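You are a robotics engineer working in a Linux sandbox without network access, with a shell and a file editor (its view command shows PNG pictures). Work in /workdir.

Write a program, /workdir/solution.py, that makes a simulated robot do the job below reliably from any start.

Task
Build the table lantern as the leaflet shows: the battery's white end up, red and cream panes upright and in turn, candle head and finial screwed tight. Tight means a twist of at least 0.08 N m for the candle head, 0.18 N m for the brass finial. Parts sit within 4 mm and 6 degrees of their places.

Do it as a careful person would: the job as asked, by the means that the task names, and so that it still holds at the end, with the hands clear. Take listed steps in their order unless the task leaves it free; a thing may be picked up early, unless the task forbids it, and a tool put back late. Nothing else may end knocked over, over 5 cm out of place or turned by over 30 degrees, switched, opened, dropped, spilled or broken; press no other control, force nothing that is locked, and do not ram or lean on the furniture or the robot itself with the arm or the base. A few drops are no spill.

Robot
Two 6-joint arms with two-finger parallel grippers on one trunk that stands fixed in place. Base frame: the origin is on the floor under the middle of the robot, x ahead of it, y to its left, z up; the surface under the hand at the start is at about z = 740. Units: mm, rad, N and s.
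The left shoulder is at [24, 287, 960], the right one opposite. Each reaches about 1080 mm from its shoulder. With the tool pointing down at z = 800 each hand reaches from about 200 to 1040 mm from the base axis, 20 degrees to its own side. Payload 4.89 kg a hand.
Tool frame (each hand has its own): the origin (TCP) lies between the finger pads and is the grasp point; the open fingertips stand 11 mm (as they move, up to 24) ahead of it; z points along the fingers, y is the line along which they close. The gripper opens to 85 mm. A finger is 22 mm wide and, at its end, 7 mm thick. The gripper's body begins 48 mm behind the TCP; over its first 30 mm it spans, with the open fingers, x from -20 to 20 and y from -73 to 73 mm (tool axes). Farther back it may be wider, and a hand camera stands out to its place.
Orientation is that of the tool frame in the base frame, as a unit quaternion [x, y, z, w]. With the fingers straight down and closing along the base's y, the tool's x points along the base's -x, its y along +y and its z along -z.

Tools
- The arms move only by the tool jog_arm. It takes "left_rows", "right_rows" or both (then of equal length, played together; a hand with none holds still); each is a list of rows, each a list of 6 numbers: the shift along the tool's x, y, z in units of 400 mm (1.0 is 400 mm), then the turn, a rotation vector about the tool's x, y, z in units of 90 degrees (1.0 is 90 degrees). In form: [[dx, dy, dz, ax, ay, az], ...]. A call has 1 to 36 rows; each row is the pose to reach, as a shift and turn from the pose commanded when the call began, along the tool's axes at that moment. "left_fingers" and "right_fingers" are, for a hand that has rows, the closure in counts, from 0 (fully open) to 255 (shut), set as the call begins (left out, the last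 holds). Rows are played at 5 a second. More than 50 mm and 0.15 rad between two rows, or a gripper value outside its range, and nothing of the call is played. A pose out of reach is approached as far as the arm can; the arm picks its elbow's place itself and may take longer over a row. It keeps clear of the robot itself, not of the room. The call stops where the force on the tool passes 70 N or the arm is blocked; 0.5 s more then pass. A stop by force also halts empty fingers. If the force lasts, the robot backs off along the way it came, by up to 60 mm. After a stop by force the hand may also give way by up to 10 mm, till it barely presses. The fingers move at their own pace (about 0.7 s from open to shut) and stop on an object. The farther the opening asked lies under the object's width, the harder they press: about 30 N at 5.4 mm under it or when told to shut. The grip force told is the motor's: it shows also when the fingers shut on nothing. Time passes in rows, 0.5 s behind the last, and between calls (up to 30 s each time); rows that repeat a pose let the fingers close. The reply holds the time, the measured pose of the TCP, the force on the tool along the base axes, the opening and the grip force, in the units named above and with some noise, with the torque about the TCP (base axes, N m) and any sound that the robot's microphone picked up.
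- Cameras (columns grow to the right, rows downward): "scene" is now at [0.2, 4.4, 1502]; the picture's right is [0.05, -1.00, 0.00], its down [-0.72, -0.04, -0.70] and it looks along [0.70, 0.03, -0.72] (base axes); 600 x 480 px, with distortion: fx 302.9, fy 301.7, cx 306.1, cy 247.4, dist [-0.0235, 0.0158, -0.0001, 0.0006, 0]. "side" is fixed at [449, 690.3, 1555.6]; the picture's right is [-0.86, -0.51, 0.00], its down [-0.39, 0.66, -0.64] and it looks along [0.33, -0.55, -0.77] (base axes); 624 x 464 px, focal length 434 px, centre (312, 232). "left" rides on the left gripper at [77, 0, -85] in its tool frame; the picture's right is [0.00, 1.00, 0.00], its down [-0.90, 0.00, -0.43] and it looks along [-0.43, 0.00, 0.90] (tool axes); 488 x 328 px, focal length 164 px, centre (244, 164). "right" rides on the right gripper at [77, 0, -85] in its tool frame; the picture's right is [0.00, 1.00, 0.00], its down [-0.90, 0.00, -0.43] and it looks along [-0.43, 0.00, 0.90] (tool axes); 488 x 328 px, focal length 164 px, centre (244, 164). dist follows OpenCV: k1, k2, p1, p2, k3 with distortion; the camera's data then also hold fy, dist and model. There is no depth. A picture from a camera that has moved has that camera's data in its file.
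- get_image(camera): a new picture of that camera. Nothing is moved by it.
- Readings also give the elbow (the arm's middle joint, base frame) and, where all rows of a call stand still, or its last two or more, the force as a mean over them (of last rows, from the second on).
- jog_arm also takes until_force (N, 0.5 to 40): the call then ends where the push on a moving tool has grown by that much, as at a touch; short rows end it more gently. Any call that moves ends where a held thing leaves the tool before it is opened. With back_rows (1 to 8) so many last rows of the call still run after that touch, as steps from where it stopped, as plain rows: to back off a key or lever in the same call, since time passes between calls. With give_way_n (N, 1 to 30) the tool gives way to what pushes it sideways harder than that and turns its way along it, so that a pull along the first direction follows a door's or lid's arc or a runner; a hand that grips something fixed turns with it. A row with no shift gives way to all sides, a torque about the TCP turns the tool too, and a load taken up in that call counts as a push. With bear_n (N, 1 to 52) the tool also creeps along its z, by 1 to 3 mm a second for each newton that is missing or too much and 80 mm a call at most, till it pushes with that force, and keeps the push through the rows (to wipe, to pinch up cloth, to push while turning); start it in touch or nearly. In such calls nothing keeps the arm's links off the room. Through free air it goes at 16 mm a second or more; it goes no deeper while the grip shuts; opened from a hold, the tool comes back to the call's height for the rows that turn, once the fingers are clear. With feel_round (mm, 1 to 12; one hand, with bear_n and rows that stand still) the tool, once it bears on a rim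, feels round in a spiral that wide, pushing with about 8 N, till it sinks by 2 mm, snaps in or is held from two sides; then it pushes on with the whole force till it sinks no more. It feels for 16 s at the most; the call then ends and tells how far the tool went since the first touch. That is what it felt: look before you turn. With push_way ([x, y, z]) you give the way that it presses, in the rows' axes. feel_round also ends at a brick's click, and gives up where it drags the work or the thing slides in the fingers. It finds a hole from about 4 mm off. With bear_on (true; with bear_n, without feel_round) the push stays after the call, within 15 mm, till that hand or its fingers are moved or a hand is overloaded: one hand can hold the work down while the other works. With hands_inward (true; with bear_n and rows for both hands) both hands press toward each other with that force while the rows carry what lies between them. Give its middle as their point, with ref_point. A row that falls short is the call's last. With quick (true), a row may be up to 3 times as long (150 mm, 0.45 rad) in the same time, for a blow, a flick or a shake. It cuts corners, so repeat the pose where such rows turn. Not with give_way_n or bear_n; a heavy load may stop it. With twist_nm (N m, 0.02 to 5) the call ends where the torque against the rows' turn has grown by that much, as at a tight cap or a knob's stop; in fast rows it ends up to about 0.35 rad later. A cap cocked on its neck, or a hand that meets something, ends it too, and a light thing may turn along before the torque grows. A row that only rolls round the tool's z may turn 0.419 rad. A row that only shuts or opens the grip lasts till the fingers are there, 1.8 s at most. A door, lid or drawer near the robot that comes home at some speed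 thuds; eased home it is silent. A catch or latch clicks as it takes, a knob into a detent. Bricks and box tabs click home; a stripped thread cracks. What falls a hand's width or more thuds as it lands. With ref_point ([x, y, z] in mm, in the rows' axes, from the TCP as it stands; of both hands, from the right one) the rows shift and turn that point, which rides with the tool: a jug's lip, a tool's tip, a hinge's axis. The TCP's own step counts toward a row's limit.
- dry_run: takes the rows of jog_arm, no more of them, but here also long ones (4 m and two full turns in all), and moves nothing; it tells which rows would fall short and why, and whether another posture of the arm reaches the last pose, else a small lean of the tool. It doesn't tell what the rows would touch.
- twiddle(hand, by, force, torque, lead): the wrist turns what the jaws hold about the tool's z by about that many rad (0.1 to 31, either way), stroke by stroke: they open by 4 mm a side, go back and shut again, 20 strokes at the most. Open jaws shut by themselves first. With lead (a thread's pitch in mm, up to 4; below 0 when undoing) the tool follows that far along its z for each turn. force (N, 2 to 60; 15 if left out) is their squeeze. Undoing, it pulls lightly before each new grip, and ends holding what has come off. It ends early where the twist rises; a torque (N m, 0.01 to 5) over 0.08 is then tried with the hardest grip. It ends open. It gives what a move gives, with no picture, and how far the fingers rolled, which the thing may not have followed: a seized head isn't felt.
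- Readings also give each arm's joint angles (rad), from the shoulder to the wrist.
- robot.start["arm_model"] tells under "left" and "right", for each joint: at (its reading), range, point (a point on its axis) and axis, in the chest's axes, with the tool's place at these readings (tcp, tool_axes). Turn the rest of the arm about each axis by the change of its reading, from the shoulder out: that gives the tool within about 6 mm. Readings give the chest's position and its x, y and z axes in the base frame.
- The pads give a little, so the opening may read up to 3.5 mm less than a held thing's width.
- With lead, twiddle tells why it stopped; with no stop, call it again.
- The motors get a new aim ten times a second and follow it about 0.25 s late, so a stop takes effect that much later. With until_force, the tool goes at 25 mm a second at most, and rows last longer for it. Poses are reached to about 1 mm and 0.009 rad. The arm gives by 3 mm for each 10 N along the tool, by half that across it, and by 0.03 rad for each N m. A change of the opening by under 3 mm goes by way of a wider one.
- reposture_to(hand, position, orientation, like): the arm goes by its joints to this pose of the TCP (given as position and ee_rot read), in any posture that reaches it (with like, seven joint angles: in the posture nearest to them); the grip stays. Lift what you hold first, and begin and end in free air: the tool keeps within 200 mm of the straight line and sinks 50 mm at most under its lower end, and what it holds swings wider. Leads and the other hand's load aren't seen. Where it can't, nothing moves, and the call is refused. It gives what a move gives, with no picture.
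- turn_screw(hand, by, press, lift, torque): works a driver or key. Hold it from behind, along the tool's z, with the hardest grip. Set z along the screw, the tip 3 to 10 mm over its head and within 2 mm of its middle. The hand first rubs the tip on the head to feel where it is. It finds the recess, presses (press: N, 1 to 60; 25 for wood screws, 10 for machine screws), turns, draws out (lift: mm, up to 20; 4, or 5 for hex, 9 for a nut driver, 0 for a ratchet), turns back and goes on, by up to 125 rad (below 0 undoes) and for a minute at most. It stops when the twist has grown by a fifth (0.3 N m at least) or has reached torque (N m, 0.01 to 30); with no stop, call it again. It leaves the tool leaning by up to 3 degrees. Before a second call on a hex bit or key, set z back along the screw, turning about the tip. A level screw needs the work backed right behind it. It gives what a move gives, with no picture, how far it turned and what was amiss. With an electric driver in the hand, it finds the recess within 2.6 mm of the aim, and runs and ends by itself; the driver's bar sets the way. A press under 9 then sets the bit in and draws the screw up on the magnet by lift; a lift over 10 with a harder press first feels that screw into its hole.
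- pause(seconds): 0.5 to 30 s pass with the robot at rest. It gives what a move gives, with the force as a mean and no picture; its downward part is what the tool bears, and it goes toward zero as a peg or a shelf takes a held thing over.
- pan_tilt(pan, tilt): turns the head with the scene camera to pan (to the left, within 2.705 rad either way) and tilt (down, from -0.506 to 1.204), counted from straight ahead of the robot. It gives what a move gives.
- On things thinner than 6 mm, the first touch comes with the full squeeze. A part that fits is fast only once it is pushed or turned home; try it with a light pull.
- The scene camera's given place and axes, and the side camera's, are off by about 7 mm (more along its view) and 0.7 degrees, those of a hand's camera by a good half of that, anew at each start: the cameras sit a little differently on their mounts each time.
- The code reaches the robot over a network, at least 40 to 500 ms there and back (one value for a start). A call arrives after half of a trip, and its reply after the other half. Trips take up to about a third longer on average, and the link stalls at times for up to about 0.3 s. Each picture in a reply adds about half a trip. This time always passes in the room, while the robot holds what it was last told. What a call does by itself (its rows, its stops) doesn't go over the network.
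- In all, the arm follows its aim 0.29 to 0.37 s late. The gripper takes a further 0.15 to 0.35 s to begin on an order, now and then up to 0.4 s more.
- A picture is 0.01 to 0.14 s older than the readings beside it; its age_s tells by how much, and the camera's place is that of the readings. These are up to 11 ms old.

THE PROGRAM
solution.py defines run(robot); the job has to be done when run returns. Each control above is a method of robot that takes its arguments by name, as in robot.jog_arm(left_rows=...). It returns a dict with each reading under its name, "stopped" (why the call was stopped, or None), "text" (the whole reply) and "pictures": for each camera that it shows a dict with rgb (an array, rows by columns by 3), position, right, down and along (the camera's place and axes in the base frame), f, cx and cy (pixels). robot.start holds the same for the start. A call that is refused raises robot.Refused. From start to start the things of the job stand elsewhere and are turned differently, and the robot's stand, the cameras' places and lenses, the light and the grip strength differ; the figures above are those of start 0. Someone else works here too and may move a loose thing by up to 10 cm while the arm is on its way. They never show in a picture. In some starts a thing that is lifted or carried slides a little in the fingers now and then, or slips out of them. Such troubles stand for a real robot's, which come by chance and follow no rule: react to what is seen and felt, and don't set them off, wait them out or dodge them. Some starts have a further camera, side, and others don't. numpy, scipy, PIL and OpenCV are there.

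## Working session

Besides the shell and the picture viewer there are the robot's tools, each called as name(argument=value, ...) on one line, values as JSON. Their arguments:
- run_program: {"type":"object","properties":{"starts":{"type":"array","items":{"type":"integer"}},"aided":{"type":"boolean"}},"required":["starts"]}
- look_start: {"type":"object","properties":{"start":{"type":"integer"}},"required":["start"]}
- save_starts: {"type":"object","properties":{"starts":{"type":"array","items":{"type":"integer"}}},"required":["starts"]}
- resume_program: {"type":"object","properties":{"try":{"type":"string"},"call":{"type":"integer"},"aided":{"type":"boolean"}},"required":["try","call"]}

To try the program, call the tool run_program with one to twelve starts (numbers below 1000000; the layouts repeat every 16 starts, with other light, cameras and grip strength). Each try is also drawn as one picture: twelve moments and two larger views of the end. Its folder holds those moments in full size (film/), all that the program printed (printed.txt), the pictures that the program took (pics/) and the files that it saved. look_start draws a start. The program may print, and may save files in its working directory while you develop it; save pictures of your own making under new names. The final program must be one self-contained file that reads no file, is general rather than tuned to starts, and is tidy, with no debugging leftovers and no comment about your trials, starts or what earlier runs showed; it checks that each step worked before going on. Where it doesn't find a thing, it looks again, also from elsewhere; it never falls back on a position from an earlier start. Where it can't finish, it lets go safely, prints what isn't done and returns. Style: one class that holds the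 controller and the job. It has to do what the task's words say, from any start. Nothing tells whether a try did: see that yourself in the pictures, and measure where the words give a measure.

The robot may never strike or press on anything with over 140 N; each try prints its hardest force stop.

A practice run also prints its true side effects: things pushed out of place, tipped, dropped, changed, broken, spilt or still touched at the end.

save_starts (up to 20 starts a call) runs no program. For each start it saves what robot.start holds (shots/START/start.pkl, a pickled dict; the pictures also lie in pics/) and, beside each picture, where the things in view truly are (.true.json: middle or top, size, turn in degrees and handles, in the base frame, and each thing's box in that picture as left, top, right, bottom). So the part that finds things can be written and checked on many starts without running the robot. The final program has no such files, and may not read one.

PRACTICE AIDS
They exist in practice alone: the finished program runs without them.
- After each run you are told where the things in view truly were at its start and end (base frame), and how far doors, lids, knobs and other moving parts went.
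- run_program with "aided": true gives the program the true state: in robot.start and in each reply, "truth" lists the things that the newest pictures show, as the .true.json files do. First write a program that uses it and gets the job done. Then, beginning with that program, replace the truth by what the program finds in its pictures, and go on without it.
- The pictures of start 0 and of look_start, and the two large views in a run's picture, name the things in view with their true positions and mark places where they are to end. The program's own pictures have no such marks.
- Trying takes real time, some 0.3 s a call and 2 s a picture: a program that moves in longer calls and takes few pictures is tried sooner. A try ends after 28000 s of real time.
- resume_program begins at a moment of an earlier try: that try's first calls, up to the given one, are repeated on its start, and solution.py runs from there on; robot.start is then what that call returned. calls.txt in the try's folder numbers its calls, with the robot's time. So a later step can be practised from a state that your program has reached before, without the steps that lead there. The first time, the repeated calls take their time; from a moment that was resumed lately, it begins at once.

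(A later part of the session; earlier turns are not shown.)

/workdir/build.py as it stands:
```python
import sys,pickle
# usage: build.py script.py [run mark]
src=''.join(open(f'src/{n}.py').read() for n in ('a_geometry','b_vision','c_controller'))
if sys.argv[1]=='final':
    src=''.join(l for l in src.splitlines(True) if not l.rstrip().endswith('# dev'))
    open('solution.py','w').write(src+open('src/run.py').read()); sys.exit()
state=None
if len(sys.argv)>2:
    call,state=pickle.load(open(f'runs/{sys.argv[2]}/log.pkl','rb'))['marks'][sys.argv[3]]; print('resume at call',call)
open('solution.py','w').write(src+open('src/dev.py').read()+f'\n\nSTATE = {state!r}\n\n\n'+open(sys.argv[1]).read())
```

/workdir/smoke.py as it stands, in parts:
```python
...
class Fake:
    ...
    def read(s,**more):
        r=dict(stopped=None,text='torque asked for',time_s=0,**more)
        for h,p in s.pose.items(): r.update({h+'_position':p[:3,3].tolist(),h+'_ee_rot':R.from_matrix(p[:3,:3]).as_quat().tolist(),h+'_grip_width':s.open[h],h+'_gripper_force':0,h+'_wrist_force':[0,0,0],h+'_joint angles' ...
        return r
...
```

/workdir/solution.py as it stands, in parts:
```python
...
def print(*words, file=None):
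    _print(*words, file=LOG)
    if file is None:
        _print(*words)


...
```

```bash
cd /workdir && for r in runs/038_start*; do echo "== $r"; grep -E "DROP|FOUND|again|plan drag|put down|park |pressed home|DOWN \w+ [1-9]|SQUARE" $r/log.txt | cut -c1-135; done | grep -v "looking again" | head -150
```

```text
== runs/038_start123
[54] park candle head [640. 185. 740.] 166.51862855851553
[77]   put down (639.3,185.4,739.3 y0.0 l0.0) [0.1, 0.6, 1.3]
[80] park finial [ 795. -110.  740.] 174.08926897448762
[98]   put down (795.7,-110.3,739.8 y14.6 l0.0) [-0.9, 0.0, 1.2]
[124]   put down (695.0,41.1,739.9 y35.8 l0.1) [-0.8, -0.1, -6.2]
[341] DROP post 3 0 31 (908.5,271.3,777.0 y165.6 l0.1) (694.2,41.6,740.0 y27.6 l0.0)
[352] FOUND post (906.5,271.1,745.7 y166.3 l0.1) [906.41 271.09 816.83] 0.96 True
[454] DROP pane 0 14 22 (829.8,-38.2,938.1 y-16.2 l1.5) (694.3,42.0,740.0 y27.5 l0.0)
[474] FOUND pane (816.1,-11.4,742.0 y61.2 l90.0) [837.29  47.33 742.  ] 1.27 False
[504] DOWN pane 1 False [ -0.58   0.04 128.52] [ 0.88  0.24 43.3 ]
[513]   pressed home 1.2250274725350891 [-0.2, -0.1, 0.3]
[741] DOWN finial 1 True [ 0.3   0.05 15.82] [1.43 0.92 6.87]
[757] SQUARE (694.1,41.6,740.0 y27.7 l0.0) s0.81 n129 (693.9,41.0,900.0 y25.7 l0.0) s0.89 n317 (-0.5,-0.5,-0.0 y-2.0 l0.0)
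== runs/038_start124
[60] park roof [ 635. -210.  740.] 190.2186760184245
[79]   put down (634.5,-210.9,741.4 y-27.0 l0.1) [0.1, 0.3, -1.2]
[101]   put down (630.3,19.7,739.9 y-22.2 l0.2) [0.5, -0.3, -4.4]
[233] DROP post 0 3 45 (772.2,480.2,824.5 y-178.4 l0.2) (630.5,19.4,740.0 y-35.0 l0.0)
[251] FOUND post (774.7,477.3,745.8 y-159.8 l0.1) [774.6  477.49 816.88] 1.16 True
[511] DROP pane 3 7 19 (810.9,-71.3,928.7 y16.6 l2.6) (631.3,19.2,740.0 y-35.2 l0.0)
[529] FOUND pane (811.3,-71.6,746.6 y16.6 l4.7) [809.93 -66.73 808.88] 1.21 True
[706] SQUARE (630.6,19.0,740.0 y-34.9 l0.0) s0.82 n127 (631.0,19.5,900.0 y-38.1 l0.0) s0.87 n339 (-0.0,0.7,0.0 y-3.2 l0.0)
[728] SQUARE (630.8,19.0,740.0 y-34.7 l0.0) s0.82 n130 (631.9,18.8,900.0 y-35.7 l0.0) s0.87 n338 (1.0,0.5,0.0 y-1.0 l0.0)
== runs/038_start125
[64] park chimney [680. 245. 740.] 177.78521403089158
[81]   put down (679.7,243.7,741.7 y-0.0 l0.0) [-0.8, 0.5, 0.0]
[103]   put down (694.0,21.2,740.3 y-25.1 l0.4) [1.0, -0.7, -6.0]
[251] DROP post 1 7 36 (837.2,370.0,909.1 y-177.4 l0.3) (691.8,22.6,740.0 y-28.2 l0.0)
[268] FOUND post (838.9,367.1,745.6 y-175.4 l0.1) [838.78 366.98 816.69] 1.16 True
[521] DROP pane 4 1 25 (847.0,-179.0,784.6 y-15.4 l2.5) (692.1,22.7,740.0 y-27.7 l0.0)
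[532] FOUND pane (847.5,-178.7,747.9 y-15.4 l4.7) [ 849.58 -173.94  810.2 ] 0.92 True
[689] SQUARE (691.8,22.3,740.0 y-27.9 l0.0) s0.79 n127 (691.6,22.0,900.0 y32.1 l0.0) s0.88 n285 (-0.4,-0.1,0.0 y0.0 l0.0)
== runs/038_start126
[64] park candle head [790. -95. 740.] 58.88624320080448
[82]   put down (791.0,-95.5,739.6 y-0.0 l0.0) [-0.9, 0.4, -0.1]
[85] park finial [ 815. -170.  740.] 177.94468097571507
[103]   put down (815.1,-169.5,740.6 y0.0 l0.5) [0.0, -0.4, 0.0]
[127]   put down (699.9,29.4,739.8 y-24.6 l0.1) [1.5, 0.5, -5.6]
[329] DROP post 3 7 31 (932.1,284.9,911.3 y-177.4 l0.3) (698.7,27.2,740.0 y-31.0 l0.0)
[347] FOUND post (934.8,281.2,776.1 y179.0 l79.6) [1004.76  282.95  788.87] 1.28 False
[364]   put down (632.5,470.8,749.7 y-141.2 l79.6) [0.2, -0.8, 0.6]
[374] FOUND post (742.6,560.1,749.1 y41.0 l90.0) [689.02 513.43 749.12] 1.27 False
[390]   put down (649.8,166.1,738.7 y60.0 l0.2) [-0.1, -0.4, 0.3]
[400] FOUND post (650.7,165.2,740.0 y60.3 l0.0) [650.69 165.25 811.1 ] 1.24 False
[535] DROP pane 1 3 24 (919.6,-134.5,819.6 y-11.4 l2.3) (698.5,27.6,740.0 y-31.0 l0.0)
[554] FOUND pane (921.7,-108.7,781.5 y167.2 l108.5) [933.92 -50.74 761.67] 1.23 False
[588]   put down (639.6,-481.3,745.7 y-19.7 l0.4) [-0.1, 0.5, 0.2]
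[601] DOWN pane 1 True [ -0.12   0.47 129.  ] [-1.07 -0.4   7.05]
[608]   pressed home -0.5749725274649791 [-0.2, -1.2, 3.8]
[684] FOUND pane (921.9,-108.6,781.5 y167.0 l108.8) [933.96 -50.68 761.35] 1.24 False
[684] plan drag ('right', '(938.2,-28.5,781.1 y60.0 l155.0)', array([-30.61,  73.91,   0.  ]), 55, 22)
[705] FOUND pane (907.2,-70.5,742.0 y169.1 l90.0) [920.27  -9.37 742.  ] 1.3 False
[705] plan drag ('right', '(897.4,-31.2,768.2 y90.0 l155.0)', array([ 0., 40.,  0.]), 51, 27)
[728] FOUND pane (907.4,-38.8,742.0 y112.9 l90.0) [920.62  22.24 742.  ] 1.23 False
[728] plan drag ('left', '(908.3,51.7,768.2 y-90.0 l155.0)', array([-45.92, 110.87,   0.  ]), 11, 44)
[748] FOUND pane (861.2,69.4,742.0 y-94.5 l90.0) [874.49 130.44 742.  ] 1.26 False
[778] DOWN pane 1 True [  0.18  -0.22 128.16] [  0.92  -0.34 125.32]
[783] DOWN pane 2 True [  0.2    2.04 128.94] [ -0.72   0.87 125.78]
[789] DOWN pane 3 False [ -0.42  -1.61 128.08] [-1.37 -3.1  41.13]
[799]   pressed home -0.27497252746502454 [0.1, 0.8, 0.2]
[824] FOUND crown (728.4,358.5,740.0 y-1.0 l0.2) [728.39 358.62 778.98] 1.33 False
[867] FOUND roof (746.6,-327.7,740.0 y17.9 l0.0) [ 746.64 -327.69  763.  ] 1.26 False
[939] SQUARE (698.9,27.4,740.0 y-31.2 l0.0) s0.79 n128 (699.1,28.6,900.0 y27.5 l0.0) s0.85 n260 (0.7,1.0,0.0 y-1.4 l0.0)
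== runs/038_start127
[59] park chimney [ 770. -215.  740.] 321.27030613170996
[80]   put down (770.4,-215.5,740.6 y-14.7 l0.2) [-0.2, -0.1, 0.4]
[83] park finial [585. 285. 740.] 306.1795313513504
[101]   put down (584.7,284.8,740.0 y29.7 l0.4) [-0.7, -0.5, -0.4]
[125]   put down (650.5,95.0,740.1 y-18.8 l0.1) [-0.7, -0.3, -5.5]
[342] DROP post 4 14 35 (795.1,338.7,918.7 y-168.6 l0.1) (650.0,96.0,740.0 y-29.5 l0.0)
[359] FOUND post (776.9,316.0,740.0 y-155.5 l0.0) [776.86 316.   811.1 ] 1.21 False
[502] DROP pane 3 1 19 (800.5,-48.9,780.3 y3.4 l2.8) (650.7,96.5,740.0 y-29.6 l0.0)
[524] FOUND pane (790.1,-37.3,771.2 y-43.1 l90.2) [786.05  25.06 770.98] 1.25 False
[583] FOUND pane (790.4,-37.5,770.8 y-126.4 l89.7) [786.17  24.89 771.09] 1.26 False
[583] plan drag ('left', '(800.7,76.0,799.6 y-120.0 l180.0)', array([  0., 120.,   0.]), 53, 7)
[583] park roof [ 690. -265.  740.] 159.55152182252166
[603]   put down (689.8,-264.2,741.4 y21.5 l0.2) [0.5, 0.1, -1.7]
[615] FOUND pane (790.3,-37.3,770.3 y-96.8 l89.9) [786.13  25.03 770.41] 1.25 False
[615] plan drag ('left', '(784.5,50.0,798.8 y30.0 l180.0)', array([110.87,  45.92,   0.  ]), 52, 32)
[633] FOUND pane (879.4,-8.1,742.0 y-87.3 l90.0) [875.02  54.25 742.  ] 1.3 False
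[664]   pressed home 0.5250274725344752 [-0.2, 0.5, -0.8]
[747] FOUND finial (583.9,285.6,739.0 y29.7 l1.1) [583.59 285.68 756.49] 1.3 False
[782] SQUARE (649.8,95.8,740.0 y-29.7 l0.0) s0.84 n130 (649.7,96.3,900.0 y31.0 l0.0) s0.89 n333 (0.2,0.5,0.0 y0.6 l0.0)
== runs/038_start128
[79]   put down (660.9,-24.7,740.0 y-26.5 l0.3) [0.2, 0.0, -5.8]
[200] DROP post 0 2 44 (827.7,352.5,799.1 y179.1 l0.2) (656.9,-22.9,740.0 y-30.9 l0.0)
[218] FOUND post (831.5,349.9,745.9 y-178.8 l0.2) [831.27 349.86 817.01] 1.13 True
[411] DROP pane 1 1 19 (854.1,-0.1,783.9 y-2.5 l1.9) (656.5,-23.2,740.0 y-30.9 l0.0)
[423] FOUND pane (854.1,-0.9,746.1 y-2.2 l4.0) [855.42   3.19 808.49] 0.89 True
[529]   put down (760.9,-376.1,740.6 y0.1 l0.3) [0.5, 0.7, 0.4]
[543] DOWN pane 1 True [ -0.1   -0.36 129.31] [ 0.63 -0.8   1.25]
[666] SQUARE (657.0,-23.2,740.0 y-31.0 l0.0) s0.74 n127 (657.2,-23.1,900.0 y25.6 l0.0) s0.77 n359 (0.3,-0.0,0.0 y-3.4 l0.0)
[682] SQUARE (657.0,-23.4,740.0 y-30.6 l0.0) s0.75 n132 (658.0,-22.0,900.0 y27.9 l0.0) s0.77 n360 (1.5,0.7,0.0 y-1.5 l0.0)
== runs/038_start129
[89]   put down (671.5,49.5,740.3 y-22.1 l0.4) [-0.1, -0.3, -4.8]
[197] DROP post 0 8 38 (776.8,221.4,917.3 y171.6 l0.1) (671.0,50.7,740.0 y-27.4 l0.0)
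[221] FOUND post (845.2,339.1,781.8 y60.6 l89.6) [809.57 277.54 782.35] 1.17 False
[354] FOUND post (845.2,338.2,782.5 y59.6 l90.1) [809.37 276.8  782.43] 1.22 False
[368]   put down (557.9,549.9,750.0 y79.7 l89.8) [0.2, -0.4, -0.8]
[378] FOUND post (556.8,549.7,749.9 y79.5 l90.0) [543.86 479.8  749.9 ] 1.22 False
[394]   put down (589.8,428.7,739.5 y60.3 l0.4) [-0.5, -0.6, 0.2]
[404] FOUND post (591.3,429.2,740.0 y61.7 l0.0) [591.31 429.21 811.1 ] 1.28 False
[502] DROP pane 2 2 21 (811.8,-202.7,801.8 y9.5 l2.4) (671.1,50.4,740.0 y-27.2 l0.0)
[520] FOUND pane (810.7,-201.0,746.2 y9.4 l4.3) [ 811.99 -205.58  808.53] 1.1 True
[728] SQUARE (670.8,51.1,740.0 y-26.7 l0.0) s0.85 n129 (670.5,51.3,900.0 y33.0 l0.0) s0.89 n333 (-0.1,0.3,0.0 y-0.3 l0.0)
== runs/038_start130
[67] park finial [775. 270. 740.] 215.87509903236528
[83]   put down (774.9,270.1,740.3 y-29.9 l0.3) [0.6, -0.2, 0.0]
[105]   put down (695.4,48.6,740.1 y-23.3 l0.2) [-0.1, 0.2, -4.6]
[251] DROP post 1 4 35 (868.6,437.1,848.4 y178.8 l0.4) (693.6,49.0,740.0 y-25.3 l0.0)
[268] FOUND post (867.7,442.7,746.0 y178.0 l23.7) [839.55 438.34 811.17] 1.22 True
== runs/038_start131
[66] park chimney [550. -50. 740.] 153.9874775135615
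[81]   put down (550.2,-49.5,741.2 y0.1 l0.0) [0.8, 0.6, 0.4]
[84] park finial [550. 170. 740.] 59.70316683121398
[100]   put down (550.4,170.0,740.1 y-0.0 l0.0) [-0.2, -0.4, -0.4]
[122]   put down (680.3,45.3,740.2 y-22.9 l0.1) [0.7, -0.8, -5.3]
[196] FOUND candle head (580.7,551.7,740.0 y-95.8 l0.0) [580.65 551.74 772.  ] 1.22 False
[261] DROP post 0 4 36 (784.6,255.7,847.5 y177.6 l0.1) (681.0,44.9,740.0 y-31.6 l0.0)
[277] FOUND post (784.3,254.7,745.9 y169.5 l0.2) [784.09 254.65 816.95] 1.11 True
[462] DROP pane 1 5 20 (775.4,-99.4,884.0 y1.5 l2.5) (681.2,45.2,740.0 y-31.8 l0.0)
[480] FOUND pane (773.1,-99.0,746.5 y1.8 l3.2) [773.21 -95.44 808.9 ] 1.32 True
[691] SQUARE (680.9,44.8,740.0 y-31.6 l0.0) s0.83 n130 (680.9,45.5,900.0 y26.3 l0.0) s0.87 n339 (0.3,0.6,0.0 y-2.1 l0.0)
== runs/038_start132
[57] park roof [ 690. -195.  740.] 172.54422956320343
[79]   put down (689.2,-194.3,741.1 y-16.2 l0.1) [-0.3, 0.0, -0.5]
[105]   put down (654.7,76.0,740.4 y-20.4 l0.1) [-0.2, 0.1, -5.6]
[305] DROP post 3 20 33 (677.0,213.8,917.6 y162.4 l0.2) (653.3,75.7,740.0 y-28.3 l0.0)
[323] FOUND post (742.2,324.5,749.9 y58.1 l90.0) [704.69 264.16 749.9 ] 1.25 False
[342]   put down (753.2,222.4,750.2 y-42.0 l90.0) [0.1, 0.0, 1.3]
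[353] FOUND post (754.0,222.5,749.9 y-42.3 l90.0) [701.35 270.29 749.9 ] 1.21 False
[371]   put down (604.5,290.5,740.2 y59.9 l0.3) [0.1, 0.3, 0.7]
[381] FOUND post (605.3,290.5,740.0 y59.7 l0.0) [605.33 290.48 811.1 ] 1.29 False
[479] DROP pane 0 3 23 (857.6,70.2,821.2 y-5.7 l2.5) (653.1,75.7,740.0 y-28.6 l0.0)
[497] FOUND pane (854.2,86.3,742.0 y175.9 l90.0) [857.67 148.75 742.  ] 1.32 False
[511]   put down (708.9,395.2,742.2 y58.3 l90.1) [-0.2, -0.9, 0.0]
[520] FOUND pane (713.0,389.7,742.0 y35.8 l90.0) [750.38 339.56 742.  ] 1.21 False
[551]   pressed home 0.7250274725345207 [-0.9, 0.5, 0.4]
[781] SQUARE (653.4,75.4,740.0 y-28.4 l0.0) s0.84 n130 (653.1,75.5,900.0 y30.0 l0.0) s0.89 n341 (-0.3,0.2,-0.0 y-1.6 l0.0)
```

resume_program(try="038_start130", call=252, aided=true)

```text
start 130: the program ran to its end; ended at 764 s after 69 calls; force stops 0; side effects: none; picture: runs/039_start130/film.png
truly, at the start (base frame, mm): lantern base middle [836.0, 143.0, 772.0], turned -92.0 degrees; lantern post middle [870.0, 507.0, 817.0], turned 179.0 degrees; red lantern pane middle [924.0, -12.0, 808.0], turned -3.0 degrees; lantern post middle [869.0, 437.0, 817.0], turned 179.0 degrees; cream lantern pane middle [918.0, -117.0, 808.0], turned -3.0 degrees; lantern post middle [868.0, 367.0, 817.0], turned 179.0 degrees; red lantern pane middle [922.0, -47.0, 808.0], turned -3.0 degrees; lantern post middle [924.0, 506.0, 817.0], turned 179.0 degrees; cream lantern pane middle [917.0, -152.0, 808.0], turned -3.0 degrees; lantern post middle [923.0, 436.0, 817.0], turned 179.0 degrees; red lantern pane middle [920.0, -82.0, 808.0], turned -3.0 degrees; lantern post middle [922.0, 366.0, 817.0], turned 179.0 degrees; cream lantern pane middle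 [915.0, -186.0, 808.0], turned -3.0 degrees; blue battery middle [596.0, 182.0, 764.0], turned 72.0 degrees; frosted chimney middle [699.0, 228.0, 790.0], turned -69.0 degrees; lantern crown middle [706.0, 383.0, 779.0], turned -99.0 degrees
truly, at the end (base frame, mm): lantern base middle [694.0, 49.0, 772.0], turned -85.0 degrees; lantern post middle [870.0, 507.0, 817.0], turned 179.0 degrees; red lantern pane middle [924.0, -12.0, 808.0], turned -3.0 degrees; lantern post middle [751.0, 89.0, 821.0], turned 34.0 degrees; cream lantern pane middle [918.0, -117.0, 808.0], turned -3.0 degrees; lantern post middle [757.0, 19.0, 821.0], turned -25.0 degrees; red lantern pane middle [922.0, -47.0, 808.0], turned -3.0 degrees; lantern post middle [924.0, 506.0, 817.0], turned 179.0 degrees; cream lantern pane middle [917.0, -152.0, 808.0], turned -3.0 degrees; lantern post middle [923.0, 436.0, 817.0], turned 179.0 degrees; red lantern pane middle [920.0, -82.0, 808.0], turned -3.0 degrees; lantern post middle [922.0, 366.0, 817.0], turned 179.0 degrees; cream lantern pane middle [915.0, -186.0, 808.0], turned -3.0 degrees; blue battery middle [694.0, 50.0, 797.0], turned 60.0 degrees; frosted chimney middle [693.0, 50.0, 816.0], turned -80.0 degrees; lantern crown middle [706.0, 383.0, 779.0], turned -99.0 degrees
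DONE 321 cpu 43
```

```bash
cd /workdir && export OMP_NUM_THREADS=1 OPENBLAS_NUM_THREADS=1; grep -v "in rack\|remeasured\|loose" runs/039_start130/log.txt | cut -c1-200 | head -40; rm -rf src_v11; cp -r src src_v11; python3 build.py final; awk 'length>110' solution.py; grep -nE "# dev|self\.note|self\.mark|traceback|pickle|open\(|truth" solution.py; python3 - <<'EOF'
import re,ast
s=open('solution.py').read(); t=ast.parse(s)
names=[n.name for n in ast.walk(t) if isinstance(n,(ast.FunctionDef,ast.ClassDef))]+[x.id for n in t.body if isinstance(n,ast.Assign) for x in ast.walk(n.targets[0]) if isinstance(x,ast.Name)]+[a.asname or a.name for n in t.body if isinstance(n,(ast.Import,ast.ImportFrom)) for a in n.names]
print('unused',[n for n in names if len(re.findall(r'\b'+n+r'\b',s))<2]); print('classes',[n.name for n in ast.walk(t) if isinstance(n,ast.ClassDef)], len(s.splitlines()))
EOF
grep -n "#" solution.py | head -40; timeout 300 python3 smoke.py 035_start106 2>&1 | tail -3
```

```text
[268] FOUND post (877.1,437.0,750.2 y176.6 l27.7) [844.04 435.44 813.1 ] 1.08 False
[268] plan post 1 108 ('left', '(-5.7,-0.7,116.0 y-173.2 l152.3)', '(828.3,434.7,855.5 y2.6 l180.0)', 34)
[271]   track post (877.4,437.2,750.2 y176.7 l27.7) s0.83 n22 [0.29 0.23]
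[273]   track post (877.5,437.4,750.2 y176.8 l27.7) s0.71 n22 [0.14 0.19]
[277]   gripped 25.1 33.6 [0.4, 0.2, 0.2]
[282]   in hand -1.5 0.9 [0.82 0.86] pinch [ 0.72 -0.02 -1.23] foot [ 0.81  0.11 -1.19] [-0.03  0.05 -0.1 ]
[284]     < jog_arm stopped in row 8 (left hand): touch
[284]   put down (645.4,259.8,741.5 y180.0 l0.4) [0.4, -0.8, -0.1]
[294] FOUND post (644.6,259.5,740.0 y179.2 l0.0) [644.57 259.48 811.1 ] 1.31 False
[294] plan post 1 1 ('left', '(0.0,0.0,132.4 y-90.0 l180.0)', '(644.6,259.5,872.4 y89.2 l180.0)', 4)
[296]   track post (644.5,259.4,740.0 y-179.9 l0.0) s0.93 n70 [-0.12 -0.04]
[298]   track post (644.2,259.5,740.0 y-179.9 l0.0) s0.90 n75 [-0.22  0.04]
[303]   gripped 18.9 34.0 [0.0, -0.6, 0.1]
[305]   in hand -0.75 0.96 [0.92 0.91] pinch [-0.1   0.06 -0.53] foot [-0.18  0.04 -0.53] [ 0.01 -0.04  0.2 ]
[311]   track base (693.2,48.7,740.0 y-25.5 l0.0) s0.91 n150 [-0.04  0.3 ]
[311]   in hand 0.0 0.99 [0.88] pinch [-0.09  0.07 -0.46] foot [-0.18  0.02 -0.46] [ 0.03 -0.04  0.33]
[313]     < jog_arm stopped in row 13 (left hand): touch
[314]   track base (693.2,48.6,740.0 y-25.4 l0.0) s0.86 n144 [-0.05 -0.08]
[314]   in hand 0.0 1.0 [0.89] pinch [-0.09  0.07 -0.5 ] foot [-0.18  0.03 -0.5 ] [ 0.02 -0.04  0.36]
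[314] DOWN post 0 True [-0.15  0.29 17.26] [-0.29  0.51  0.66]
[317]   track base (693.1,48.4,740.0 y-25.3 l0.0) s0.91 n208 [-0.08 -0.21]
[317] SEATED post (750.8,88.5,749.8 y34.8 l0.0) s0.90 n57 [-0.07 -0.01 -0.17]
[317] MARK post 1 t 754.3
DONE 321 cpu 43
unused ['__init__']
classes ['LanternBuilder'] 2180
23:# ---------------------------------------------------------------- poses
91:# ---------------------------------------------------------------- models
332:# How the parts that can topple look from any side, as (materials, points, weight).
347:# Models of loose parts, whose edges count alike whichever way they run.
356:# ---------------------------------------------------------------- arms and hands
470:# ---------------------------------------------------------------- pictures
712:# ---------------------------------------------------------------- fitting models to edges
893:# ---------------------------------------------------------------- the job
1017:    # ------------------------------------------------------------ moving
1181:    # ------------------------------------------------------------ what is where
1224:    # ------------------------------------------------------------ looking
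1550:    # ------------------------------------------------------------ picking up
1843:    # ------------------------------------------------------------ setting down
2054:    # ------------------------------------------------------------ the site
2085:    # ------------------------------------------------------------ mishaps
2119:    # ------------------------------------------------------------ the whole job
The lantern is built.
```

```bash
cd /workdir && sed -n 1,60p src/a_geometry.py
```

```text
"""Builds the table lantern in the leaflet's order, by sight and by touch.

Every part has a small 3D model. Parts are found by their colours, measured by fitting the model's
edges to the hand cameras' pictures, and measured again in the fingers before they are set in.
Lengths are in mm, angles in degrees, and poses are 4x4 matrices in the robot's base frame.
"""
import functools
import itertools
from types import SimpleNamespace as Record

import cv2
import numpy as np
from scipy import ndimage
from scipy.spatial import ConvexHull, KDTree
from scipy.spatial.transform import Rotation

TABLE = 740.0
TABLE_SIZE = np.array([690.0, 1277.0])
HANDS = ("left", "right")
UP = np.array([0.0, 0.0, 1.0])


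# ---------------------------------------------------------------- poses

def shift(x=0.0, y=0.0, z=0.0):
    pose = np.eye(4)
    pose[:3, 3] = x, y, z
    return pose


def twist(offset, rotvec):
    pose = shift(*offset)
    pose[:3, :3] = Rotation.from_rotvec(rotvec).as_matrix()
    return pose


def turn(axis, degrees):
    return twist((0, 0, 0), np.eye(3)["xyz".index(axis)] * np.radians(degrees))


def upright(x, y, z, yaw=0.0):
    return shift(x, y, z) @ turn("z", yaw)


def inverse(pose):
    return np.linalg.inv(pose)


def carry(pose, points):
    return np.asarray(points, float) @ pose[:3, :3].T + pose[:3, 3]


def rotvec_of(pose):
    return Rotation.from_matrix(pose[:3, :3]).as_rotvec()


def yaw_of(pose):
    return np.degrees(np.arctan2(-pose[0, 1], pose[1, 1]))
```

```bash
cd /workdir && cp solution.py final_v11.py && md5sum solution.py
```

```text
91899e7e88942dd08402dd695458d58a  solution.py
```

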